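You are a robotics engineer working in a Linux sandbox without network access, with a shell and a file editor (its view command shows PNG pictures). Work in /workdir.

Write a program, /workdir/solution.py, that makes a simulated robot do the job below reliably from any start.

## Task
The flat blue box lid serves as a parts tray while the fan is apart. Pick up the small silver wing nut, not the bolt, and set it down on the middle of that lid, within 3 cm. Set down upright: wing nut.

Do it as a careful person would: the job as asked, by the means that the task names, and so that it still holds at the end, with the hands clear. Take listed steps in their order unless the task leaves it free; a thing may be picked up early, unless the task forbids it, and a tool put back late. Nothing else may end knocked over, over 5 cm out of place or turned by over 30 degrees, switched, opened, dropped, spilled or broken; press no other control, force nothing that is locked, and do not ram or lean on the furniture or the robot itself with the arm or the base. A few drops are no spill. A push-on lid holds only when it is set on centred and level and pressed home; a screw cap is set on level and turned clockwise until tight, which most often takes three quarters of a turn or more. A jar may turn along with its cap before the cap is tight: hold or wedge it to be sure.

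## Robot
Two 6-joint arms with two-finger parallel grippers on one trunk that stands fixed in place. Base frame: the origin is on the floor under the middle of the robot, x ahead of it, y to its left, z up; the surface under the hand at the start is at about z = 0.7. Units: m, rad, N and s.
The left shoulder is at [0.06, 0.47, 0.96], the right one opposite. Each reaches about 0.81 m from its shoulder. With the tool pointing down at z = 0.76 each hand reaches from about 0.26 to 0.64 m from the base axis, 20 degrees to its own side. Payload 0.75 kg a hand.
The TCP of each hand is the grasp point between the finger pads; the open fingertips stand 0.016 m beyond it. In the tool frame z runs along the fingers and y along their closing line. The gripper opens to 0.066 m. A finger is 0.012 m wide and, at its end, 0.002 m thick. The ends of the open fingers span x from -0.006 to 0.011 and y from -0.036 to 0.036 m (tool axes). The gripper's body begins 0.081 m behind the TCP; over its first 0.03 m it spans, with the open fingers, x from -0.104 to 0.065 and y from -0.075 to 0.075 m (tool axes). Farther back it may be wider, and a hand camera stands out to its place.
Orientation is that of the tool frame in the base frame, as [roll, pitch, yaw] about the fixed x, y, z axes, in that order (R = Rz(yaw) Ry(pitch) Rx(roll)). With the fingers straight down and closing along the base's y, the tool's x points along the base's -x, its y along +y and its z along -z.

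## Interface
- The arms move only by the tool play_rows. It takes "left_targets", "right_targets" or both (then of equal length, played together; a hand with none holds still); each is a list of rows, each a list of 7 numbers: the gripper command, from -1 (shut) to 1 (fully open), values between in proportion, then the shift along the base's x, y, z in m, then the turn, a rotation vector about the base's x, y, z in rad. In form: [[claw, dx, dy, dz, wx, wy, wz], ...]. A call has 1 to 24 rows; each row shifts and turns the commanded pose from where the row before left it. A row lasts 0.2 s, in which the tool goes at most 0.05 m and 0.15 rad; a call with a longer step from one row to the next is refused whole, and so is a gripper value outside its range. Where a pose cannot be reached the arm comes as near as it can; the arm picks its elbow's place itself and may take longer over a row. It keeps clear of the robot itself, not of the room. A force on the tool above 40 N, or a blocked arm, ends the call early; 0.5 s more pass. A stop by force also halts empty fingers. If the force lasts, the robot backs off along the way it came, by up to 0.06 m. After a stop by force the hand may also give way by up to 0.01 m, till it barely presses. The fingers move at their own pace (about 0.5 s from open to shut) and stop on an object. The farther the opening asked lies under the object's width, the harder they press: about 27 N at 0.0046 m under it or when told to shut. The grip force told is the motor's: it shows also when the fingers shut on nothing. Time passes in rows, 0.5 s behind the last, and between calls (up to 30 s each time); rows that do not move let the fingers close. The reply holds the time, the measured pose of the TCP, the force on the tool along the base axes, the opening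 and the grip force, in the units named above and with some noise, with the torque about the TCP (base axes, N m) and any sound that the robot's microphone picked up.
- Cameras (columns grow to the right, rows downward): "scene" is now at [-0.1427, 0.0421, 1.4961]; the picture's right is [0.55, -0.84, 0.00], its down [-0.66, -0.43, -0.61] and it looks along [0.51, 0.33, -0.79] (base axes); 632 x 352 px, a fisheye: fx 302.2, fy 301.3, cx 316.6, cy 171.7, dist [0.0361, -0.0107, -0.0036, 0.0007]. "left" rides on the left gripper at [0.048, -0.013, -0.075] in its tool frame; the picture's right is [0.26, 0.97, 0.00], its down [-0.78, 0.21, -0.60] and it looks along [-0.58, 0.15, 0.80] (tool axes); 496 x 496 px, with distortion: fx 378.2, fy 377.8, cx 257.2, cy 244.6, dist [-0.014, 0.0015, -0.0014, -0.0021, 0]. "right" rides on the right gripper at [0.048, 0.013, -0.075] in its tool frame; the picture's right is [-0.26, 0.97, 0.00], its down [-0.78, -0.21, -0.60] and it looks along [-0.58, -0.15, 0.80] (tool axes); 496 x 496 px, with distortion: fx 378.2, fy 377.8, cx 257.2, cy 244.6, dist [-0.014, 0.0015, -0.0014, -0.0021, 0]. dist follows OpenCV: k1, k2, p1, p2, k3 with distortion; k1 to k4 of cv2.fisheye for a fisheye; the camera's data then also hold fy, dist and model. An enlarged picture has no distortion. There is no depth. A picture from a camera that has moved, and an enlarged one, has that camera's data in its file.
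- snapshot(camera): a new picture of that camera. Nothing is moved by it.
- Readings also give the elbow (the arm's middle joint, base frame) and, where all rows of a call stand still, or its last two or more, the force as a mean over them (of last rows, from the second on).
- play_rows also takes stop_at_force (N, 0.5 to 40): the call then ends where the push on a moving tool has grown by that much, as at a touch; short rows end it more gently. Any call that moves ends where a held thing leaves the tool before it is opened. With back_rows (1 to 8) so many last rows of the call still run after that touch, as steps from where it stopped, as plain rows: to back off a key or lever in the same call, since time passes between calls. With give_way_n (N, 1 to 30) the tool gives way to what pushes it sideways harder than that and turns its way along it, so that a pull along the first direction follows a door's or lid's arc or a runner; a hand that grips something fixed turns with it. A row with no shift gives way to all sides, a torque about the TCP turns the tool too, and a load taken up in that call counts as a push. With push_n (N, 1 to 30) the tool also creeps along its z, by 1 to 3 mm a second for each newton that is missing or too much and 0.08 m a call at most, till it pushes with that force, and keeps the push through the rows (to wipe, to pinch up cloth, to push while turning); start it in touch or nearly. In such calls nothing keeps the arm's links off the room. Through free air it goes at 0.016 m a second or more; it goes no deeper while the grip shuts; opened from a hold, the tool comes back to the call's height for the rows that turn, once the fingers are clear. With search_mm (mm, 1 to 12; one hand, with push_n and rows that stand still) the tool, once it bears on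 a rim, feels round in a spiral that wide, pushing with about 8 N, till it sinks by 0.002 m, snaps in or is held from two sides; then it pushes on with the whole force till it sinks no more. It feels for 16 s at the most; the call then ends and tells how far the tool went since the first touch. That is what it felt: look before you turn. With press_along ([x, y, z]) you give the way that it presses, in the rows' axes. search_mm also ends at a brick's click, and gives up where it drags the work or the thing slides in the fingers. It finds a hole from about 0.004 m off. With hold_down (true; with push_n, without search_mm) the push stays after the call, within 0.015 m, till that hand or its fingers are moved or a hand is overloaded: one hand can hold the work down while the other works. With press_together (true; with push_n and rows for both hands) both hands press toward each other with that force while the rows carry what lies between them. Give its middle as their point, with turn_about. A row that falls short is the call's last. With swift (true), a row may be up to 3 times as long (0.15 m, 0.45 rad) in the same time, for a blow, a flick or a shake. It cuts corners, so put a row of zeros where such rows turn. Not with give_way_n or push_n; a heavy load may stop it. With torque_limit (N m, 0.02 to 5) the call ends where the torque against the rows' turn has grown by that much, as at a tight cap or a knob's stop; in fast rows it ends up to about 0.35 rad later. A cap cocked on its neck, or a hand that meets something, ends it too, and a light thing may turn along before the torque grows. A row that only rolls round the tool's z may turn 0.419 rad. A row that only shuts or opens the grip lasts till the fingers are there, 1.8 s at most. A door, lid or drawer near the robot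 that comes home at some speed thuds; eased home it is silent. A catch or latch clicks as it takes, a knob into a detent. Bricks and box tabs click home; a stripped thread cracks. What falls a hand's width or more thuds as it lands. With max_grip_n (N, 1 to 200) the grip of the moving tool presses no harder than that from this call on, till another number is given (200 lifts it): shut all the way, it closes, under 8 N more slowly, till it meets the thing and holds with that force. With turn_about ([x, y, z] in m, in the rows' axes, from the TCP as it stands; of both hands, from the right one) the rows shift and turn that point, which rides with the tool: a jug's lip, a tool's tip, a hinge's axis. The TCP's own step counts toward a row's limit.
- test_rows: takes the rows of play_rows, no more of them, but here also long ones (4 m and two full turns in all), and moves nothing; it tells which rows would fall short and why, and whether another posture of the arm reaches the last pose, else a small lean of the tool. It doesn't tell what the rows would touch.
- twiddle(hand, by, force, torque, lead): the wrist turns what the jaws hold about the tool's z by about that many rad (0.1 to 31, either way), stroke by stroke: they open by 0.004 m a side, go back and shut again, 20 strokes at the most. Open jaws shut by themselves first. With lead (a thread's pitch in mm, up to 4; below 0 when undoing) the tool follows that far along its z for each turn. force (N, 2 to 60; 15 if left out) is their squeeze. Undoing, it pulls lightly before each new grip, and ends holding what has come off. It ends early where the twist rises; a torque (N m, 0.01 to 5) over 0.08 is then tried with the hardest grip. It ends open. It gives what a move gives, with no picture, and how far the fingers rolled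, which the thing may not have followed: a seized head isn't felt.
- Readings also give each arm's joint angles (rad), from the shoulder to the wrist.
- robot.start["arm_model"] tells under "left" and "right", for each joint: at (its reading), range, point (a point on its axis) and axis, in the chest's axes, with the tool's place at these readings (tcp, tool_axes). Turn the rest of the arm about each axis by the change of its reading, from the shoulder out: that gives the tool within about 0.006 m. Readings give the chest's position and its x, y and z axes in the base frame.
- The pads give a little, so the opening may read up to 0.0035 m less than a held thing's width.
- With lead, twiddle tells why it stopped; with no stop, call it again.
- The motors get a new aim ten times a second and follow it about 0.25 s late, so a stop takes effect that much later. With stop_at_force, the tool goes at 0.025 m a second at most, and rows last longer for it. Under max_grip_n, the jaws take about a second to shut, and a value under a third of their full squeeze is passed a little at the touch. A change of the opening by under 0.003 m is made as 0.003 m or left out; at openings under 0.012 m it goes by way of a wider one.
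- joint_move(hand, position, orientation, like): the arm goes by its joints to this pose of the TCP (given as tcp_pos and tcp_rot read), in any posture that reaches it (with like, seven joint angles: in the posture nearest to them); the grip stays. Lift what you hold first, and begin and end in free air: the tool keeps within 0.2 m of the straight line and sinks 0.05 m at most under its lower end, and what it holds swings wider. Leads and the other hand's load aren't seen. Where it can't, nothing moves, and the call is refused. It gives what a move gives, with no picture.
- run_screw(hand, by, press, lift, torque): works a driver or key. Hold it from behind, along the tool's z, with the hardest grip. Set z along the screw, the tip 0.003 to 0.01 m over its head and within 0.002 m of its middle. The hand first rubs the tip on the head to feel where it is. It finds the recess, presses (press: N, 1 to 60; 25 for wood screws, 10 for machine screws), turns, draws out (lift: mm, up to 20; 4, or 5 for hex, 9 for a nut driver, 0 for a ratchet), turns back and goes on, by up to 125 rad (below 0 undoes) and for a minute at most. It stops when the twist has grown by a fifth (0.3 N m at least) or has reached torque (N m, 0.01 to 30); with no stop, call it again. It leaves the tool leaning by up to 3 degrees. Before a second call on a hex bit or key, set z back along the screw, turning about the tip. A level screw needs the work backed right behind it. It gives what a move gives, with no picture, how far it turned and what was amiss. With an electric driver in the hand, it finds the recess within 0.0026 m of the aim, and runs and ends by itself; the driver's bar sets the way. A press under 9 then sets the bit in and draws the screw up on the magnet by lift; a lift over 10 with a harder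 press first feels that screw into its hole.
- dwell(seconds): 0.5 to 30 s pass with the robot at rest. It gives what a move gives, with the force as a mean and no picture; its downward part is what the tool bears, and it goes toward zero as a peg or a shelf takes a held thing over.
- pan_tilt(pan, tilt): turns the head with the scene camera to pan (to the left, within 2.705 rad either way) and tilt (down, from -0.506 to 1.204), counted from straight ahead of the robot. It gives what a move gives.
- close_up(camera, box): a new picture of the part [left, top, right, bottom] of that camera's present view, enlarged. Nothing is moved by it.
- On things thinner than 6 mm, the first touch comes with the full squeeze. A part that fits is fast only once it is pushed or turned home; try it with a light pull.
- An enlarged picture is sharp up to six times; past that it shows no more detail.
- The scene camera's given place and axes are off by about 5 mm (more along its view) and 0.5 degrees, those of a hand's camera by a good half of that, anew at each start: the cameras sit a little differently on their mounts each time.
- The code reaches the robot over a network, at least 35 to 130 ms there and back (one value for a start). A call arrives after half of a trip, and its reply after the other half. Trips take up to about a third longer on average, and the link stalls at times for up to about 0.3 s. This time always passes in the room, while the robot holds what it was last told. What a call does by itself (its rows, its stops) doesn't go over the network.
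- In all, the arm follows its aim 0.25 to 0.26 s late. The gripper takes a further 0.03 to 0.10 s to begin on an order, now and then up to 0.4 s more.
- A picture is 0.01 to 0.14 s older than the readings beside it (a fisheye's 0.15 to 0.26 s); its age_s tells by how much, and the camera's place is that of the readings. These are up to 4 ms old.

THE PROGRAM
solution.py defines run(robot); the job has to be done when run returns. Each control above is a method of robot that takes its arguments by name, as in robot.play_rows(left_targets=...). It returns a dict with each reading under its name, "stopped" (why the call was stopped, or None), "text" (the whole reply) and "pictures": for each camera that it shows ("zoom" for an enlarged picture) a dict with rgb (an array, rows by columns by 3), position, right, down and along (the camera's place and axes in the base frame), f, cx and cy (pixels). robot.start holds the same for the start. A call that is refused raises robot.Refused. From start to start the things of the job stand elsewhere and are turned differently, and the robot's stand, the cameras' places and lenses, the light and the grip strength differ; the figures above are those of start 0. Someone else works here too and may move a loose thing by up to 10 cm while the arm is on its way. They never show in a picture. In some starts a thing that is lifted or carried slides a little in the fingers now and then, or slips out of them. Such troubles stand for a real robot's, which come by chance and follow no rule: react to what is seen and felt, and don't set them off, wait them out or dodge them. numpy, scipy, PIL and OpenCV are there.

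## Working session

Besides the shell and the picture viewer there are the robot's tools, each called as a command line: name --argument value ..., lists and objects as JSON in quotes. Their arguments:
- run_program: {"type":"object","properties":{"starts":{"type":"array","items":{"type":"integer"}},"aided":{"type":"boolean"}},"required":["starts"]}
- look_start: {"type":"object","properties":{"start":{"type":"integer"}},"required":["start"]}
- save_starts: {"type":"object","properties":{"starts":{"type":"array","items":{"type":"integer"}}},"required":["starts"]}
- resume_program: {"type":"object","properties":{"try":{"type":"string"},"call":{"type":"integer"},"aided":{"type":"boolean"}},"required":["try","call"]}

Start 0 reads:
time_s: 0.0
left_tcp_pos: [0.3477, 0.0641, 0.9695]
left_tcp_rot: [3.131, -0.009, 3.14]
left_ft_force: [-0.1, -0.1, 1.1]
left_ft_torque: [0.02, -0.02, -0.03]
left_gripper_width: 0.066
left_grasp_force: 0.1
left_joint angles: [0.953, 0.522, 0.0, 1.121, 0.002, 1.513, 0.951]
left_elbow: [0.176, 0.3061, 1.1909]
right_tcp_pos: [0.3927, -0.2786, 0.9411]
right_tcp_rot: [-3.134, -0.009, -3.14]
right_ft_force: [-0.3, -0.1, 0.0]
right_ft_torque: [0.03, -0.04, 0.0]
right_gripper_width: 0.066
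right_grasp_force: 0.1
right_joint angles: [0.524, 0.157, 0.0, 1.775, -0.002, 1.22, 0.52]
right_elbow: [0.1509, -0.4169, 1.2468]
chest position: [0.0002, 0.0002, 0.9602]
chest axes: [[1.0, -0.0002, 0.0], [0.0002, 1.0, 0.0], [0.0, 0.0, 1.0]]
head pan, tilt: [0.579, 0.916]
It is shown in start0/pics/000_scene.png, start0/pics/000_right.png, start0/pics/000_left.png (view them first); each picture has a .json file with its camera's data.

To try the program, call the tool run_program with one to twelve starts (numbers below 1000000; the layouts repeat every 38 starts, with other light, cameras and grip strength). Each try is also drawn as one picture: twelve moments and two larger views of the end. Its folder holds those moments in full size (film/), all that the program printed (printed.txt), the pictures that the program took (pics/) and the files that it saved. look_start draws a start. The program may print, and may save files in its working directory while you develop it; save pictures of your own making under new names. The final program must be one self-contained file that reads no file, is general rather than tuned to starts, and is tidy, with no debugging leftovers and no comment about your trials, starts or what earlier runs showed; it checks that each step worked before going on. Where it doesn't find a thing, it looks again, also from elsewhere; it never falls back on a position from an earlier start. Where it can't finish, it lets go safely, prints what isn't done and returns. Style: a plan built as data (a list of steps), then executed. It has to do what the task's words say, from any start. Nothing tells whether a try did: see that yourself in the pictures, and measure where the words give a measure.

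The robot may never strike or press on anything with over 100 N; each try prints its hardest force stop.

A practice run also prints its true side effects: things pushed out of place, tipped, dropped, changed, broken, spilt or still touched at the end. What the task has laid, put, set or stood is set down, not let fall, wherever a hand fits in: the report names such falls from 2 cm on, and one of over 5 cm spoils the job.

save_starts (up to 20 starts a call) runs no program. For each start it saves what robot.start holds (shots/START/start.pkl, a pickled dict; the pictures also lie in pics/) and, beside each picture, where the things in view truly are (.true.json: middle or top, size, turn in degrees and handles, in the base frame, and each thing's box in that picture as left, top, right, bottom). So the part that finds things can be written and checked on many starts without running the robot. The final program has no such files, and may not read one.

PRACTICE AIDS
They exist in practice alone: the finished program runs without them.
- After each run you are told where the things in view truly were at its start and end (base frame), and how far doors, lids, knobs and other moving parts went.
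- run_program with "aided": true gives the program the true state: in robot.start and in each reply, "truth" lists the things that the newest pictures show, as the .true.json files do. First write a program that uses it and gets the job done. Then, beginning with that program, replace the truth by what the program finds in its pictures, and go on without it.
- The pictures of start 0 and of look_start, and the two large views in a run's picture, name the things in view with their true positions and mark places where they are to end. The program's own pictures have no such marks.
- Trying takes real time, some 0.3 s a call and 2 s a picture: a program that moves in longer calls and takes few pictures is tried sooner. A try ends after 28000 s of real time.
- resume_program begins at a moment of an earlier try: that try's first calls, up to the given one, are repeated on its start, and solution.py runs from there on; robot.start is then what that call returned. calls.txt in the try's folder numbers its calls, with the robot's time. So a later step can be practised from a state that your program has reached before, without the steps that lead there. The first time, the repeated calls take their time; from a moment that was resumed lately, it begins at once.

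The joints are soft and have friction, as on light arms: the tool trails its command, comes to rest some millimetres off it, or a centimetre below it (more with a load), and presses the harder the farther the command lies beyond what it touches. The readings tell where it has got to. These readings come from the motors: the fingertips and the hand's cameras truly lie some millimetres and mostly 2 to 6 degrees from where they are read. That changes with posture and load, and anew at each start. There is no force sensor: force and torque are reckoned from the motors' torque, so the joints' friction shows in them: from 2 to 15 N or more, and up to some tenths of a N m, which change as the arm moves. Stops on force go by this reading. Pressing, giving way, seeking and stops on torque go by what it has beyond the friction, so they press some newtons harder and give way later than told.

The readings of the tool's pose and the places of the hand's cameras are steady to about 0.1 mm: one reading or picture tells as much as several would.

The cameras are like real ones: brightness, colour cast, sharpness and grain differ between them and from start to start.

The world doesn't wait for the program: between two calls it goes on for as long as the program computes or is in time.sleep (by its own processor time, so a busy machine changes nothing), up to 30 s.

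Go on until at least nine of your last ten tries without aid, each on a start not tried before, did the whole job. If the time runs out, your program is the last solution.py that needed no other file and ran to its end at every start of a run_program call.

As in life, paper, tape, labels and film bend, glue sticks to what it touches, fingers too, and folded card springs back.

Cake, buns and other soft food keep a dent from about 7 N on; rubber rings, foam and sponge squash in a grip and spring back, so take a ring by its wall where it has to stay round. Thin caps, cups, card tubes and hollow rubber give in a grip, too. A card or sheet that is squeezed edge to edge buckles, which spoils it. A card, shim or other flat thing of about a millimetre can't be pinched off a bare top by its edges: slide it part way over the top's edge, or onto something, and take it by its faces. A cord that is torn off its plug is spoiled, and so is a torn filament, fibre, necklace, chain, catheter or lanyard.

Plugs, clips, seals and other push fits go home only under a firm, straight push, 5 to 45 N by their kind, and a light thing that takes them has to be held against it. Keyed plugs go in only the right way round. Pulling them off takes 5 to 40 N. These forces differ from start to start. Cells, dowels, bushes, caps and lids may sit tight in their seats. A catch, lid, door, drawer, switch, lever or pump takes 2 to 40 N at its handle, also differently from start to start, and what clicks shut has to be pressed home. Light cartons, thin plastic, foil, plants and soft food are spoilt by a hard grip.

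```bash
cd /workdir; ls -laR . | head -50; cat start0/pics/*.json; nproc; python3 -V; pip list 2>/dev/null | head -50
```

```text
.:
total 16
drwxr-xr-x  4 agent agent 4096 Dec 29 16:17 .
drwxr-xr-x 22 root  root  4096 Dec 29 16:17 ..
drwxr-xr-x  2 agent agent 4096 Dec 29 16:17 pics
drwxr-xr-x  3 agent agent 4096 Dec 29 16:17 start0

./pics:
total 8
drwxr-xr-x 2 agent agent 4096 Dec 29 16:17 .
drwxr-xr-x 4 agent agent 4096 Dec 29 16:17 ..

./start0:
total 12
drwxr-xr-x 3 agent agent 4096 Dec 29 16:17 .
drwxr-xr-x 4 agent agent 4096 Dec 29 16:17 ..
drwxr-xr-x 2 agent agent 4096 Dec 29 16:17 pics

./start0/pics:
total 1032
drwxr-xr-x 2 agent agent   4096 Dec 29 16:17 .
drwxr-xr-x 3 agent agent   4096 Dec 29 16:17 ..
-rw-r--r-- 1 agent agent    273 Jan  1  1970 000_left.json
-rw-r--r-- 1 agent agent 344385 Jan  1  1970 000_left.png
-rw-r--r-- 1 agent agent    279 Jan  1  1970 000_right.json
-rw-r--r-- 1 agent agent 360965 Jan  1  1970 000_right.png
-rw-r--r-- 1 agent agent    274 Jan  1  1970 000_scene.json
-rw-r--r-- 1 agent agent 323214 Jan  1  1970 000_scene.png
{"position": [0.301, 0.0499, 1.0449], "right": [-0.2552, 0.9668, 0.0122], "down": [0.7803, 0.1985, 0.5931], "along": [0.571, 0.161, -0.805], "f": 378.2, "cx": 257.2, "cy": 244.6, "fy": 377.8, "dist": [-0.014, 0.0015, -0.0014, -0.0021, 0], "model": "radial", "age_s": 0.131}{"position": [0.3444, -0.2663, 1.0161], "right": [0.254, 0.9672, -0.0078], "down": [0.7802, -0.2001, 0.5927], "along": [0.5716, -0.1566, -0.8054], "f": 378.2, "cx": 257.2, "cy": 244.6, "fy": 377.8, "dist": [-0.014, 0.0015, -0.0014, -0.0021, 0], "model": "radial", "age_s": 0.103}{"position": [-0.1427, 0.0421, 1.4961], "right": [0.548, -0.8365, 0.0], "down": [-0.6632, -0.4345, -0.6094], "along": [0.5098, 0.334, -0.7928], "f": 302.2, "cx": 316.6,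 "cy": 171.7, "fy": 301.3, "dist": [0.0361, -0.0107, -0.0036, 0.0007], "model": "fisheye", "age_s": 0.246}2
Python 3.13.15
```

View /workdir/start0/pics/000_scene.png

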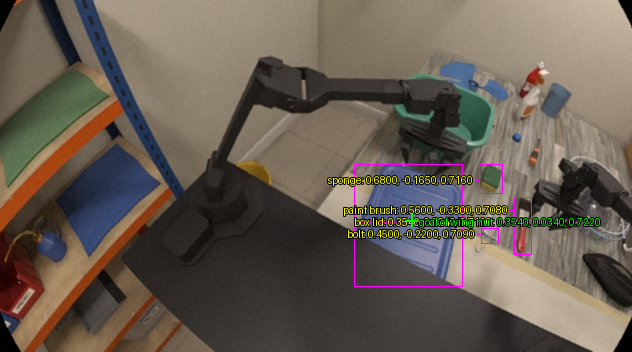

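View /workdir/start0/pics/000_left.png

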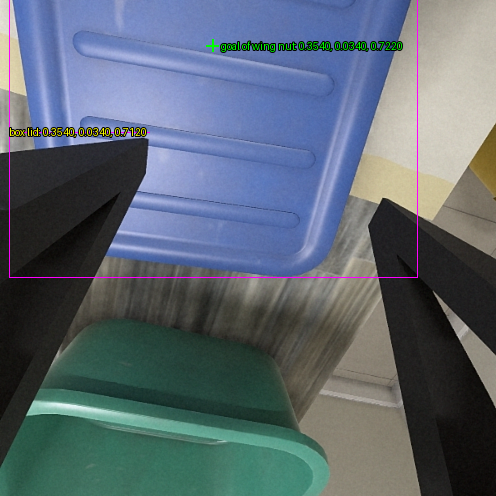

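View /workdir/start0/pics/000_right.png

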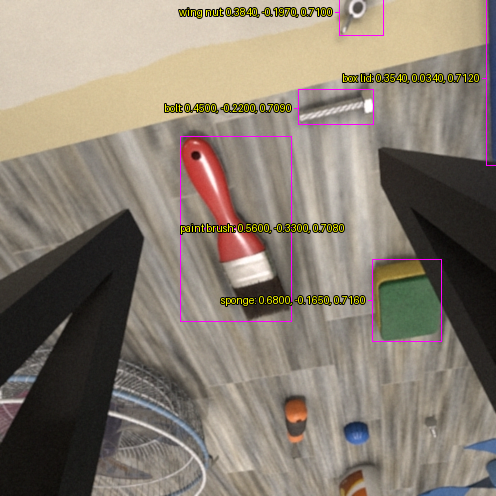

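save_starts --starts '[0,1,2,3,4,5,6,7,8,9,10,11,12,13,14,15,16,17,18,19]'

```text
shots/0: start.pkl, pics/000_scene.true.json, pics/000_right.true.json, pics/000_left.true.json
shots/1: start.pkl, pics/000_scene.true.json, pics/000_right.true.json, pics/000_left.true.json
shots/2: start.pkl, pics/000_scene.true.json, pics/000_right.true.json, pics/000_left.true.json
shots/3: start.pkl, pics/000_scene.true.json, pics/000_right.true.json, pics/000_left.true.json
shots/4: start.pkl, pics/000_scene.true.json, pics/000_right.true.json, pics/000_left.true.json
shots/5: start.pkl, pics/000_scene.true.json, pics/000_right.true.json, pics/000_left.true.json
shots/6: start.pkl, pics/000_scene.true.json, pics/000_right.true.json, pics/000_left.true.json
shots/7: start.pkl, pics/000_scene.true.json, pics/000_right.true.json, pics/000_left.true.json
shots/8: start.pkl, pics/000_scene.true.json, pics/000_right.true.json, pics/000_left.true.json
shots/9: start.pkl, pics/000_scene.true.json, pics/000_right.true.json, pics/000_left.true.json
shots/10: start.pkl, pics/000_scene.true.json, pics/000_right.true.json, pics/000_left.true.json
shots/11: start.pkl, pics/000_scene.true.json, pics/000_right.true.json, pics/000_left.true.json
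shots/12: start.pkl, pics/000_scene.true.json, pics/000_right.true.json, pics/000_left.true.json
shots/13: start.pkl, pics/000_scene.true.json, pics/000_right.true.json, pics/000_left.true.json
shots/14: start.pkl, pics/000_scene.true.json, pics/000_right.true.json, pics/000_left.true.json
shots/15: start.pkl, pics/000_scene.true.json, pics/000_right.true.json, pics/000_left.true.json
shots/16: start.pkl, pics/000_scene.true.json, pics/000_right.true.json, pics/000_left.true.json
shots/17: start.pkl, pics/000_scene.true.json, pics/000_right.true.json, pics/000_left.true.json
shots/18: start.pkl, pics/000_scene.true.json, pics/000_right.true.json, pics/000_left.true.json
shots/19: start.pkl, pics/000_scene.true.json, pics/000_right.true.json, pics/000_left.true.json
```

look_start --start 1

```text
time_s: 0.0
left_tcp_pos: [0.3899, 0.1523, 0.9773]
left_tcp_rot: [3.131, -0.009, 3.14]
left_ft_force: [0.5, -0.3, 0.6]
left_ft_torque: [-0.02, 0.0, 0.0]
left_gripper_width: 0.0661
left_grasp_force: 0.1
left_joint angles: [0.768, 0.368, 0.0, 1.342, 0.0, 1.445, 0.764]
left_elbow: [0.1779, 0.3562, 1.2179]
right_tcp_pos: [0.3939, -0.1385, 0.8985]
right_tcp_rot: [-3.131, -0.009, -3.14]
right_ft_force: [-0.7, 0.3, 0.6]
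right_ft_torque: [-0.06, 0.03, -0.03]
right_gripper_width: 0.0661
right_grasp_force: 0.1
right_joint angles: [0.782, 0.478, 0.0, 1.436, 0.0, 1.243, 0.78]
right_elbow: [0.195, -0.336, 1.1988]
chest position: [-0.0001, -0.0001, 0.96]
chest axes: [[1.0, -0.0002, 0.0], [0.0002, 1.0, 0.0], [0.0, 0.0, 1.0]]
head pan, tilt: [-0.01, 1.121]
pictures: runs/002_start1/pics/000_scene.png, runs/002_start1/pics/000_right.png, runs/002_start1/pics/000_left.png
```

save_starts --starts '[20,21,22,23,24,25,26,27,28,29,30,31,32,33,34,35,36,37,38,39]'

```text
shots/20: start.pkl, pics/000_scene.true.json, pics/000_right.true.json, pics/000_left.true.json
shots/21: start.pkl, pics/000_scene.true.json, pics/000_right.true.json, pics/000_left.true.json
shots/22: start.pkl, pics/000_scene.true.json, pics/000_right.true.json, pics/000_left.true.json
shots/23: start.pkl, pics/000_scene.true.json, pics/000_right.true.json, pics/000_left.true.json
shots/24: start.pkl, pics/000_scene.true.json, pics/000_right.true.json, pics/000_left.true.json
shots/25: start.pkl, pics/000_scene.true.json, pics/000_right.true.json, pics/000_left.true.json
shots/26: start.pkl, pics/000_scene.true.json, pics/000_right.true.json, pics/000_left.true.json
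shots/27: start.pkl, pics/000_scene.true.json, pics/000_right.true.json, pics/000_left.true.json
shots/28: start.pkl, pics/000_scene.true.json, pics/000_right.true.json, pics/000_left.true.json
shots/29: start.pkl, pics/000_scene.true.json, pics/000_right.true.json, pics/000_left.true.json
shots/30: start.pkl, pics/000_scene.true.json, pics/000_right.true.json, pics/000_left.true.json
shots/31: start.pkl, pics/000_scene.true.json, pics/000_right.true.json, pics/000_left.true.json
shots/32: start.pkl, pics/000_scene.true.json, pics/000_right.true.json, pics/000_left.true.json
shots/33: start.pkl, pics/000_scene.true.json, pics/000_right.true.json, pics/000_left.true.json
shots/34: start.pkl, pics/000_scene.true.json, pics/000_right.true.json, pics/000_left.true.json
shots/35: start.pkl, pics/000_scene.true.json, pics/000_right.true.json, pics/000_left.true.json
shots/36: start.pkl, pics/000_scene.true.json, pics/000_right.true.json, pics/000_left.true.json
shots/37: start.pkl, pics/000_scene.true.json, pics/000_right.true.json, pics/000_left.true.json
shots/38: start.pkl, pics/000_scene.true.json, pics/000_right.true.json, pics/000_left.true.json
shots/39: start.pkl, pics/000_scene.true.json, pics/000_right.true.json, pics/000_left.true.json
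```

```bash
cd /workdir; ls -R shots/0; cat shots/0/pics/*.true.json; python3 -c "
import pickle
d=pickle.load(open('shots/0/start.pkl','rb'))
for k,v in d.items():
    if k=='pictures':
        for c,p in v.items(): print(c,{a:(b if a!='rgb' else b.shape) for a,b in p.items()})
    else: print(k,repr(v))
"; python3 -c "
import cv2,scipy,numpy,PIL;print(cv2.__version__,scipy.__version__,numpy.__version__)"; python3 -c "import torch"; python3 -c "import sklearn"; python3 -c "import matplotlib"; free -g
```

```text
shots/0:
pics
start.pkl

shots/0/pics:
000_left.json
000_left.png
000_left.true.json
000_right.json
000_right.png
000_right.true.json
000_scene.json
000_scene.png
000_scene.true.json
{"time_s": 0.0, "things": [{"name": "wing nut", "centre": [0.384, -0.197, 0.71], "size": [0.038, 0.012, 0.019], "yaw": 129.0, "tilt": 0, "foot_top_z": [0.7, 0.719]}, {"name": "box lid", "centre": [0.354, 0.034, 0.712], "size": [0.4, 0.29, 0.024], "yaw": 9.0, "tilt": 0, "foot_top_z": [0.7, 0.723], "box": [9, -15, 417, 277]}, {"name": "bolt", "centre": [0.45, -0.22, 0.709], "size": [0.058, 0.02, 0.017], "yaw": -90.0, "tilt": 0, "foot_top_z": [0.7, 0.717]}, {"name": "paint brush", "centre": [0.56, -0.33, 0.708], "size": [0.22, 0.051, 0.017], "yaw": 5.0, "tilt": 0, "foot_top_z": [0.7, 0.717], "handles": [[0.496, -0.336, 0.708]]}, {"name": "sponge", "centre": [0.68, -0.165, 0.716], "corners": [[0.725, -0.195, 0.729], [0.725, -0.135, 0.703], [0.635, -0.135, 0.703], [0.635, -0.195, 0.703]], "top_z": 0.732}]}{"time_s": 0.0, "things": [{"name": "wing nut", "centre": [0.384, -0.197, 0.71], "size": [0.038, 0.012, 0.019], "yaw": 129.0, "tilt": 0, "foot_top_z": [0.7, 0.719], "box": [339, -15, 383, 35]}, {"name": "box lid", "centre": [0.354, 0.034, 0.712], "size": [0.4, 0.29, 0.024], "yaw": 9.0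, "tilt": 0, "foot_top_z": [0.7, 0.723], "box": [486, -14, 515, 165]}, {"name": "bolt", "centre": [0.45, -0.22, 0.709], "size": [0.058, 0.02, 0.017], "yaw": -90.0, "tilt": 0, "foot_top_z": [0.7, 0.717], "box": [298, 89, 373, 124]}, {"name": "paint brush", "centre": [0.56, -0.33, 0.708], "size": [0.22, 0.051, 0.017], "yaw": 5.0, "tilt": 0, "foot_top_z": [0.7, 0.717], "handles": [[0.496, -0.336, 0.708]], "box": [180, 136, 291, 321]}, {"name": "sponge", "centre": [0.68, -0.165, 0.716], "corners": [[0.725, -0.195, 0.729], [0.725, -0.135, 0.703], [0.635, -0.135, 0.703], [0.635, -0.195, 0.703]], "top_z": 0.732, "box": [372, 259, 441, 341]}]}{"time_s": 0.0, "things": [{"name": "wing nut", "centre": [0.384, -0.197, 0.71], "size": [0.038, 0.012, 0.019], "yaw": 129.0, "tilt": 0, "foot_top_z": [0.7, 0.719]}, {"name": "box lid", "centre": [0.354, 0.034, 0.712], "size": [0.4, 0.29, 0.024], "yaw": 9.0, "tilt": 0, "foot_top_z": [0.7, 0.723], "box": [354, 164, 462, 286]}, {"name": "bolt", "centre": [0.45, -0.22, 0.709], "size": [0.058, 0.02, 0.017], "yaw": -90.0, "tilt": 0, "foot_top_z": [0.7, 0.717], "box": [481, 228, 498, 243]}, {"name": "paint brush", "centre": [0.56, -0.33, 0.708], "size": [0.22, 0.051, 0.017], "yaw": 5.0, "tilt": 0, "foot_top_z": [0.7, 0.717], "handles": [[0.496, -0.336, 0.708]], "box": [514, 197, 531, 254]}, {"name": "sponge", "centre": [0.68, -0.165, 0.716], "corners": [[0.725, -0.195, 0.729], [0.725, -0.135, 0.703], [0.635, -0.135, 0.703], [0.635, -0.195, 0.703]], "top_z": 0.732, "box": [479, 164, 502, 193]}]}stopped None
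text 'time_s: 0.0\nleft_tcp_pos: [0.3477, 0.0641, 0.9695]\nleft_tcp_rot: [3.131, -0.009, 3.14]\nleft_ft_force: [-0.1, -0.1, 1.1]\nleft_ft_torque: [0.02, -0.02, -0.03]\nleft_gripper_width: 0.066\nleft_grasp_force: 0.1\nleft_joint angles: [0.953, 0.522, 0.0, 1.121, 0.002, 1.513, 0.951]\nleft_elbow: [0.176, 0.3061, 1.1909]\nright_tcp_pos: [0.3927, -0.2786, 0.9411]\nright_tcp_rot: [-3.134, -0.009, -3.14]\nright_ft_force: [-0.3, -0.1, 0.0]\nright_ft_torque: [0.03, -0.04, 0.0]\nright_gripper_width: 0.066\nright_grasp_force: 0.1\nright_joint angles: [0.524, 0.157, 0.0, 1.775, -0.002, 1.22, 0.52]\nright_elbow: [0.1509, -0.4169, 1.2468]\nchest position: [0.0002, 0.0002, 0.9602]\nchest axes: [[1.0, -0.0002, 0.0], [0.0002, 1.0, 0.0], [0.0, 0.0, 1.0]]\nhead pan, tilt: [0.579, 0.916]'
time_s 0.0
left_tcp_pos [0.3477, 0.0641, 0.9695]
left_tcp_rot [3.131, -0.009, 3.14]
left_ft_force [-0.1, -0.1, 1.1]
left_ft_torque [0.02, -0.02, -0.03]
left_gripper_width 0.066
left_grasp_force 0.1
left_joint angles [0.953, 0.522, 0.0, 1.121, 0.002, 1.513, 0.951]
left_elbow [0.176, 0.3061, 1.1909]
right_tcp_pos [0.3927, -0.2786, 0.9411]
right_tcp_rot [-3.134, -0.009, -3.14]
right_ft_force [-0.3, -0.1, 0.0]
right_ft_torque [0.03, -0.04, 0.0]
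right_gripper_width 0.066
right_grasp_force 0.1
right_joint angles [0.524, 0.157, 0.0, 1.775, -0.002, 1.22, 0.52]
right_elbow [0.1509, -0.4169, 1.2468]
chest position [0.0002, 0.0002, 0.9602]
chest axes [[1.0, -0.0002, 0.0], [0.0002, 1.0, 0.0], [0.0, 0.0, 1.0]]
head pan, tilt [0.579, 0.916]
scene {'position': array([-0.1427,  0.0421,  1.4961]), 'right': array([ 0.548 , -0.8365,  0.    ]), 'down': array([-0.6632, -0.4345, -0.6094]), 'along': array([ 0.5098,  0.334 , -0.7928]), 'f': 302.2, 'cx': 316.6, 'cy': 171.7, 'fy': 301.3, 'dist': array([ 0.0361, -0.0107, -0.0036,  0.0007]), 'model': 'fisheye', 'age_s': 0.246, 'rgb': (352, 632, 3)}
right {'position': array([ 0.3444, -0.2663,  1.0161]), 'right': array([ 0.254 ,  0.9672, -0.0078]), 'down': array([ 0.7802, -0.2001,  0.5927]), 'along': array([ 0.5716, -0.1566, -0.8054]), 'f': 378.2, 'cx': 257.2, 'cy': 244.6, 'fy': 377.8, 'dist': array([-0.014 ,  0.0015, -0.0014, -0.0021,  0.    ]), 'model': 'radial', 'age_s': 0.103, 'rgb': (496, 496, 3)}
left {'position': array([0.301 , 0.0499, 1.0449]), 'right': array([-0.2552,  0.9668,  0.0122]), 'down': array([0.7803, 0.1985, 0.5931]), 'along': array([ 0.571,  0.161, -0.805]), 'f': 378.2, 'cx': 257.2, 'cy': 244.6, 'fy': 377.8, 'dist': array([-0.014 ,  0.0015, -0.0014, -0.0021,  0.    ]), 'model': 'radial', 'age_s': 0.131, 'rgb': (496, 496, 3)}
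arm_model {'left': {'at': [0.95382, 0.52098, 0.0, 1.12102, 0.0014, 1.5139, 0.9519], 'range': [[-3.05433, 3.05433], [-1.81514, 1.22173], [0.0, 0.0], [0.03491, 3.10669], [-3.05433, 3.05433], [-1.8326, 2.19911], [-3.05433, 3.05433]], 'point': [[0.06, 0.47, -0.048], [0.06, 0.47, 0.0], [0.06, 0.47, 0.0], [0.1763, 0.3061, 0.2306], [0.2917, 0.1434, 0.2163], [0.3494, 0.062, 0.2092], [0.3484, 0.0632, 0.1045]], 'axis': [[0.0, 0.0, -1.0], [0.8156, 0.5786, 0.0], [0.0, 0.0, 0.0], [0.8156, 0.5786, 0.0], [-0.5771, 0.8135, 0.0712], [0.8156, 0.5787, -0.0013], [0.0094, -0.0109, 0.9999]], 'slides': [False, False, False, False, False, False, False], 'tcp': [0.3476, 0.0642, 0.0095], 'tool_axes': [[-1.0, 0.001, 0.0086], [0.0011, 0.9999, 0.0109], [-0.0086, 0.0109, -0.9999]]}, 'right': {'at': [0.52325, 0.15673, 0.0, 1.77535, -0.00087, 1.22051, 0.52081], 'range': [[-3.05433, 3.05433], [-1.81514, 1.22173], [0.0, 0.0], [0.03491, 3.10669], [-3.05433, 3.05433], [-1.8326, 2.19911], [-3.05433, 3.05433]], 'point': [[0.06, -0.47, -0.0481], [0.06, -0.47, 0.0], [0.06, -0.47, 0.0], [0.1515, -0.4172, 0.287], [0.3136, -0.3237, 0.2163], [0.3946, -0.277, 0.181], [0.3937, -0.2776, 0.0763]], 'axis': [[0.0, 0.0, 1.0], [-0.4997, 0.8662, 0.0], [0.0, 0.0, 0.0], [-0.4997, 0.8662, 0.0], [0.8103, 0.4674, -0.3534], [-0.4999, 0.8661, -0.0009], [-0.0089, -0.0062, -0.9999]], 'slides': [False, False, False, False, False, False, False], 'tcp': [0.3929, -0.2782, -0.0187], 'tool_axes': [[-1.0, -0.0019, 0.0082], [-0.0019, 1.0, -0.0062], [-0.0082, -0.0062, -0.9999]]}}
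4.12.0 1.16.1 2.3.5
               total        used        free      shared  buff/cache   available
Mem:               3           0           3           0           0           3
Swap:              0           0           0Traceback (most recent call last):
  File "<string>", line 1, in <module>
    import torch
ModuleNotFoundError: No module named 'torch'
Traceback (most recent call last):
  File "<string>", line 1, in <module>
    import sklearn
ModuleNotFoundError: No module named 'sklearn'
Traceback (most recent call last):
  File "<string>", line 1, in <module>
    import matplotlib
ModuleNotFoundError: No module named 'matplotlib'
```

```bash
cd /workdir; mkdir -p dev; cat > dev/tab.py <<'E'
import pickle,json,numpy as np,cv2
for s in range(40):
    d=pickle.load(open(f'shots/{s}/start.pkl','rb'))
    t={}
    for c in ['scene','left','right']:
        for th in json.load(open(f'shots/{s}/pics/000_{c}.true.json'))['things']:
            t.setdefault(th['name'],th)
    f=lambda n: (t[n]['centre'],t[n].get('yaw'),t[n].get('tilt')) if n in t else None
    print(s,'nut',f('wing nut'),t['wing nut']['size'],'lid',f('box lid'),t['box lid']['size'],'bolt',f('bolt'),'L',d['left_tcp_pos'],'R',d['right_tcp_pos'],d['head pan, tilt'],[k for k in t if k not in('wing nut','box lid','bolt')])
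for k in range(0,40,10):
    ims=[]
    for s in range(k,k+10):
        im=cv2.imread(f'shots/{s}/pics/000_scene.png'); im=cv2.resize(im,(632,352)); cv2.putText(im,str(s),(5,25),0,0.9,(0,255,255),2); ims.append(im)
    ims+= [np.zeros_like(ims[0])]*2
    cv2.imwrite(f'dev/sc{k}.png',np.vstack([np.hstack(ims[i:i+3]) for i in range(0,12,3)]))
E
python3 dev/tab.py
```

```text
0 nut ([0.384, -0.197, 0.71], 129.0, 0) [0.038, 0.012, 0.019] lid ([0.354, 0.034, 0.712], 9.0, 0) [0.4, 0.29, 0.024] bolt ([0.45, -0.22, 0.709], -90.0, 0) L [0.3477, 0.0641, 0.9695] R [0.3927, -0.2786, 0.9411] [0.579, 0.916] ['paint brush', 'sponge']Traceback (most recent call last):
  File "/workdir/dev/tab.py", line 9, in <module>
    print(s,'nut',f('wing nut'),t['wing nut']['size'],'lid',f('box lid'),t['box lid']['size'],'bolt',f('bolt'),'L',d['left_tcp_pos'],'R',d['right_tcp_pos'],d['head pan, tilt'],[k for k in t if k not in('wing nut','box lid','bolt')])
                                ~^^^^^^^^^^^^
KeyError: 'wing nut'
```

View /workdir/dev/sc0.png

```text
The path /workdir/dev/sc0.png does not exist. Please provide a valid path.
```

```bash
cd /workdir; sed -i "s/,t\['wing nut'\]\['size'\]/,t.get('wing nut',{}).get('size')/; s/t\['box lid'\]\['size'\]/t.get('box lid',{}).get('size')/" dev/tab.py; python3 dev/tab.py
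```

```text
0 nut ([0.384, -0.197, 0.71], 129.0, 0) [0.038, 0.012, 0.019] lid ([0.354, 0.034, 0.712], 9.0, 0) [0.4, 0.29, 0.024] bolt ([0.45, -0.22, 0.709], -90.0, 0) L [0.3477, 0.0641, 0.9695] R [0.3927, -0.2786, 0.9411] [0.579, 0.916] ['paint brush', 'sponge']
1 nut None None lid ([0.304, 0.178, 0.712], -98.0, 0) [0.4, 0.29, 0.024] bolt ([0.4, -0.17, 0.709], -90.0, 0) L [0.3899, 0.1523, 0.9773] R [0.3939, -0.1385, 0.8985] [-0.01, 1.121] ['paint brush', 'sponge', 'washing up bowl']
2 nut None None lid ([0.314, 0.172, 0.712], 119.0, 0) [0.4, 0.29, 0.024] bolt ([0.4, -0.17, 0.709], -90.0, 0) L [0.4175, 0.2623, 0.9033] R [0.3944, -0.1374, 0.9494] [0.126, 1.033] ['paint brush', 'sponge', 'washing up bowl']
3 nut None None lid ([0.333, 0.159, 0.712], -10.0, 0) [0.4, 0.29, 0.024] bolt ([0.4, -0.17, 0.709], -90.0, 0) L [0.4549, 0.2086, 0.9123] R [0.3871, -0.1573, 0.9367] [0.058, 1.115] ['paint brush', 'washing up bowl', 'sponge']
4 nut ([0.306, -0.066, 0.71], -119.0, 0) [0.038, 0.012, 0.019] lid ([0.305, 0.276, 0.712], -176.0, 0) [0.4, 0.29, 0.024] bolt ([0.4, -0.12, 0.709], -90.0, 0) L [0.331, 0.3188, 0.936] R [0.2867, -0.0407, 0.923] [0.602, 1.162] ['paint brush', 'sponge']
5 nut ([0.297, -0.158, 0.71], 131.0, 0) [0.038, 0.012, 0.019] lid ([0.39, 0.157, 0.712], 169.0, 0) [0.4, 0.29, 0.024] bolt ([0.5, -0.22, 0.709], -90.0, 0) L [0.392, 0.1447, 0.9727] R [0.3971, -0.1987, 0.9275] [0.454, 0.724] ['paint brush', 'sponge']
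6 nut ([0.283, -0.175, 0.71], 37.0, 0) [0.038, 0.012, 0.019] lid ([0.427, 0.057, 0.712], -164.0, 0) [0.4, 0.29, 0.024] bolt ([0.5, -0.22, 0.709], -90.0, 0) L [0.3486, 0.0601, 0.9814] R [0.3877, -0.23, 0.9594] [0.309, 0.731] ['paint brush', 'sponge']
7 nut None None lid ([0.353, 0.161, 0.712], 167.0, 0) [0.4, 0.29, 0.024] bolt ([0.45, -0.12, 0.709], -90.0, 0) L [0.4614, 0.2899, 0.9592] R [0.3951, -0.1345, 0.9227] [0.485, 1.103] ['paint brush', 'sponge', 'washing up bowl']
8 nut None None lid ([0.357, 0.14, 0.712], -114.0, 0) [0.4, 0.29, 0.024] bolt ([0.45, -0.17, 0.709], -90.0, 0) L [0.3942, 0.1374, 0.9255] R [0.4175, -0.2411, 0.9034] [-0.195, 0.922] ['paint brush', 'sponge', 'washing up bowl']
9 nut ([0.342, -0.12, 0.71], 27.0, 0) [0.038, 0.012, 0.019] lid ([0.489, 0.213, 0.712], -6.0, 0) [0.4, 0.29, 0.024] bolt ([0.55, -0.17, 0.709], -90.0, 0) L [0.4292, 0.2278, 0.9624] R [0.3398, -0.099, 0.9813] [-0.215, 1.201] []
10 nut None None lid ([0.374, 0.169, 0.712], 21.0, 0) [0.4, 0.29, 0.024] bolt ([0.45, -0.12, 0.709], -90.0, 0) L [0.4754, 0.2827, 0.9256] R [0.4074, -0.0923, 0.898] [0.492, 1.201] ['paint brush', 'sponge', 'washing up bowl']
11 nut None None lid ([0.404, 0.119, 0.712], -144.0, 0) [0.4, 0.29, 0.024] bolt ([0.5, -0.17, 0.709], -90.0, 0) L [0.3951, 0.1356, 0.9412] R [0.4522, -0.2365, 0.8943] [0.07, 1.201] ['paint brush', 'sponge']
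12 nut ([0.356, -0.107, 0.71], 17.0, 0) [0.038, 0.012, 0.019] lid ([0.368, 0.141, 0.712], -14.0, 0) [0.4, 0.29, 0.024] bolt ([0.45, -0.17, 0.709], -90.0, 0) L [0.3872, 0.158, 0.9445] R [0.3363, -0.1098, 0.9903] [0.234, 1.114] ['paint brush', 'washing up bowl', 'sponge']
13 nut ([0.459, -0.104, 0.71], -34.0, 0) [0.038, 0.012, 0.019] lid ([0.441, 0.14, 0.712], 8.0, 0) [0.4, 0.29, 0.024] bolt ([0.5, -0.12, 0.709], -90.0, 0) L [0.435, 0.2636, 0.9036] R [0.3871, -0.1564, 0.9173] [-0.175, 1.201] ['paint brush', 'sponge', 'washing up bowl']
14 nut None None lid ([0.34, 0.038, 0.712], -162.0, 0) [0.4, 0.29, 0.024] bolt ([0.45, -0.22, 0.709], -90.0, 0) L [0.353, 0.0269, 0.9725] R [0.4507, -0.3698, 0.9478] [0.239, 1.201] ['paint brush', 'fourth rim clip of the small front guard', 'sponge']
15 nut ([0.318, -0.166, 0.71], 137.0, 0) [0.038, 0.012, 0.019] lid ([0.455, 0.125, 0.712], -162.0, 0) [0.4, 0.29, 0.024] bolt ([0.55, -0.17, 0.709], -90.0, 0) L [0.4035, 0.1063, 0.9001] R [0.3816, -0.1704, 0.9954] [-0.244, 0.951] ['paint brush']
16 nut ([0.356, -0.173, 0.71], -163.0, 0) [0.038, 0.012, 0.019] lid ([0.407, 0.108, 0.712], -140.0, 0) [0.4, 0.29, 0.024] bolt ([0.5, -0.22, 0.709], -90.0, 0) L [0.3833, 0.1668, 0.961] R [0.3831, -0.1666, 0.9505] [0.258, 0.956] ['paint brush', 'sponge']
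17 nut ([0.335, -0.168, 0.71], -156.0, 0) [0.038, 0.012, 0.019] lid ([0.361, 0.149, 0.712], 66.0, 0) [0.4, 0.29, 0.024] bolt ([0.45, -0.17, 0.709], -90.0, 0) L [0.3985, 0.1263, 0.9164] R [0.3904, -0.148, 0.8951] [0.733, 1.201] ['paint brush', 'sponge', 'washing up bowl']
18 nut None None lid ([0.38, 0.225, 0.712], -172.0, 0) [0.4, 0.29, 0.024] bolt ([0.45, -0.12, 0.709], -90.0, 0) L [0.3899, 0.323, 0.9204] R [0.3518, -0.0291, 0.9606] [-0.108, 1.201] ['paint brush', 'sponge', 'washing up bowl']
19 nut ([0.403, -0.214, 0.71], -76.0, 0) [0.038, 0.012, 0.019] lid ([0.338, 0.045, 0.712], -88.0, 0) [0.4, 0.29, 0.024] bolt ([0.45, -0.22, 0.709], -90.0, 0) L [0.4027, 0.1107, 0.9424] R [0.4122, -0.3501, 0.9857] [0.524, 1.138] ['paint brush', 'fourth rim clip of the small front guard', 'sponge', 'washing up bowl']
20 nut None None lid ([0.319, 0.067, 0.712], 3.0, 0) [0.4, 0.29, 0.024] bolt ([0.4, -0.17, 0.709], -90.0, 0) L [0.3967, 0.131, 0.9653] R [0.3681, -0.1988, 0.9881] [-0.248, 1.154] ['paint brush', 'washing up bowl', 'sponge']
21 nut ([0.368, -0.06, 0.71], 166.0, 0) [0.038, 0.012, 0.019] lid ([0.333, 0.203, 0.712], -92.0, 0) [0.4, 0.29, 0.024] bolt ([0.45, -0.12, 0.709], -90.0, 0) L [0.4183, 0.2555, 0.9562] R [0.2841, -0.0554, 0.935] [0.578, 1.201] ['paint brush', 'washing up bowl']
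22 nut ([0.438, -0.151, 0.71], -89.0, 0) [0.038, 0.012, 0.019] lid ([0.376, 0.152, 0.712], -71.0, 0) [0.4, 0.29, 0.024] bolt ([0.5, -0.17, 0.709], -90.0, 0) L [0.3293, 0.1302, 1.0024] R [0.3341, -0.1175, 1.0033] [0.67, 1.023] ['paint brush']
23 nut ([0.362, -0.101, 0.71], -89.0, 0) [0.038, 0.012, 0.019] lid ([0.397, 0.131, 0.712], -18.0, 0) [0.4, 0.29, 0.024] bolt ([0.5, -0.12, 0.709], -90.0, 0) L [0.3743, 0.1863, 0.9917] R [0.3986, -0.1246, 0.9302] [-0.344, 1.201] ['paint brush', 'sponge']
24 nut None None lid ([0.368, 0.147, 0.712], -87.0, 0) [0.4, 0.29, 0.024] bolt ([0.45, -0.17, 0.709], -90.0, 0) L [0.3792, 0.1758, 0.9811] R [0.4024, -0.2125, 0.985] [0.642, 0.965] ['paint brush', 'sponge']
25 nut None None lid ([0.433, 0.089, 0.712], 97.0, 0) [0.4, 0.29, 0.024] bolt ([0.5, -0.17, 0.709], -90.0, 0) L [0.4024, 0.1101, 0.9262] R [0.416, -0.2638, 0.9482] [0.34, 0.881] ['paint brush', 'fourth rim clip of the small front guard', 'sponge']
26 nut None None lid ([0.463, 0.052, 0.712], -7.0, 0) [0.4, 0.29, 0.024] bolt ([0.55, -0.17, 0.709], -90.0, 0) L [0.407, 0.0936, 0.8984] R [0.4201, -0.2593, 0.9627] [-0.429, 0.667] ['paint brush', 'fourth rim clip of the small front guard']
27 nut ([0.425, -0.044, 0.71], 5.0, 0) [0.038, 0.012, 0.019] lid ([0.366, 0.205, 0.712], -3.0, 0) [0.4, 0.29, 0.024] bolt ([0.5, -0.12, 0.709], -90.0, 0) L [0.4083, 0.3232, 0.9851] R [0.3377, -0.1053, 0.9792] [-0.176, 1.117] ['paint brush']
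28 nut ([0.312, -0.074, 0.71], 9.0, 0) [0.038, 0.012, 0.019] lid ([0.324, 0.235, 0.712], -176.0, 0) [0.4, 0.29, 0.024] bolt ([0.45, -0.12, 0.709], -90.0, 0) L [0.4481, 0.306, 0.9166] R [0.2847, -0.0535, 0.9924] [0.126, 0.86] ['washing up bowl', 'paint brush']
29 nut ([0.315, -0.197, 0.71], 9.0, 0) [0.038, 0.012, 0.019] lid ([0.333, 0.088, 0.712], -116.0, 0) [0.4, 0.29, 0.024] bolt ([0.4, -0.22, 0.709], -90.0, 0) L [0.3966, 0.1322, 0.9731] R [0.3686, -0.1964, 0.9555] [0.644, 1.201] ['paint brush', 'sponge', 'washing up bowl', 'fourth rim clip of the small front guard']
30 nut None None lid ([0.454, 0.122, 0.712], -87.0, 0) [0.4, 0.29, 0.024] bolt ([0.45, -0.17, 0.709], -90.0, 0) L [0.4224, 0.2313, 0.9242] R [0.377, -0.1808, 0.9976] [0.051, 1.201] ['paint brush', 'washing up bowl', 'sponge']
31 nut None None lid ([0.346, 0.118, 0.712], 127.0, 0) [0.4, 0.29, 0.024] bolt ([0.45, -0.17, 0.709], -90.0, 0) L [0.4018, 0.1157, 0.9521] R [0.3845, -0.2452, 0.9227] [0.316, 1.103] ['paint brush', 'fourth rim clip of the small front guard', 'sponge', 'washing up bowl']
32 nut ([0.406, -0.136, 0.71], 75.0, 0) [0.038, 0.012, 0.019] lid ([0.364, 0.134, 0.712], -10.0, 0) [0.4, 0.29, 0.024] bolt ([0.45, -0.17, 0.709], -90.0, 0) L [0.3265, 0.137, 0.993] R [0.418, -0.1863, 0.8999] [0.784, 1.201] ['paint brush', 'sponge']
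33 nut None None lid ([0.54, 0.002, 0.712], -127.0, 0) [0.4, 0.29, 0.024] bolt ([0.339, -0.226, 0.709], -135.0, 0) L [0.3749, 0.1849, 0.9311] R [0.3346, -0.1158, 0.9893] [-0.192, 0.96] ['paint brush', 'sponge']
34 nut None None lid ([0.371, 0.152, 0.712], 4.0, 0) [0.4, 0.29, 0.024] bolt ([0.45, -0.22, 0.709], -90.0, 0) L [0.3985, 0.1257, 0.9] R [0.4242, -0.2282, 0.9176] [0.464, 1.201] ['paint brush', 'sponge', 'fourth rim clip of the small front guard', 'washing up bowl']
35 nut None None lid ([0.44, 0.157, 0.712], -77.0, 0) [0.4, 0.29, 0.024] bolt ([0.55, -0.17, 0.709], -90.0, 0) L [0.3812, 0.1708, 0.9495] R [0.3908, -0.1461, 0.9591] [0.499, 0.902] ['paint brush']
36 nut ([0.305, -0.024, 0.71], -13.0, 0) [0.038, 0.012, 0.019] lid ([0.368, 0.183, 0.712], 2.0, 0) [0.4, 0.29, 0.024] bolt ([0.45, -0.17, 0.709], -90.0, 0) L [0.417, 0.2573, 0.9347] R [0.3446, -0.0804, 1.0006] [0.005, 1.201] ['paint brush', 'washing up bowl', 'sponge']
37 nut ([0.417, -0.139, 0.71], 4.0, 0) [0.038, 0.012, 0.019] lid ([0.465, 0.133, 0.712], 91.0, 0) [0.4, 0.29, 0.024] bolt ([0.5, -0.17, 0.709], -90.0, 0) L [0.3295, 0.1304, 0.9997] R [0.411, -0.2205, 1.0034] [-0.267, 1.025] ['paint brush', 'fourth rim clip of the small front guard', 'sponge']
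38 nut None None lid ([0.354, 0.034, 0.712], 9.0, 0) [0.4, 0.29, 0.024] bolt ([0.45, -0.22, 0.709], -90.0, 0) L [0.3502, 0.0499, 0.9853] R [0.4568, -0.2799, 0.92] [0.572, 1.059] ['paint brush', 'sponge', 'fourth rim clip of the small front guard']
39 nut None None lid ([0.304, 0.178, 0.712], -98.0, 0) [0.4, 0.29, 0.024] bolt ([0.4, -0.17, 0.709], -90.0, 0) L [0.3816, 0.1711, 0.9484] R [0.3854, -0.162, 0.9358] [-0.082, 0.885] ['paint brush', 'sponge', 'fourth rim clip of the small front guard', 'washing up bowl']
```

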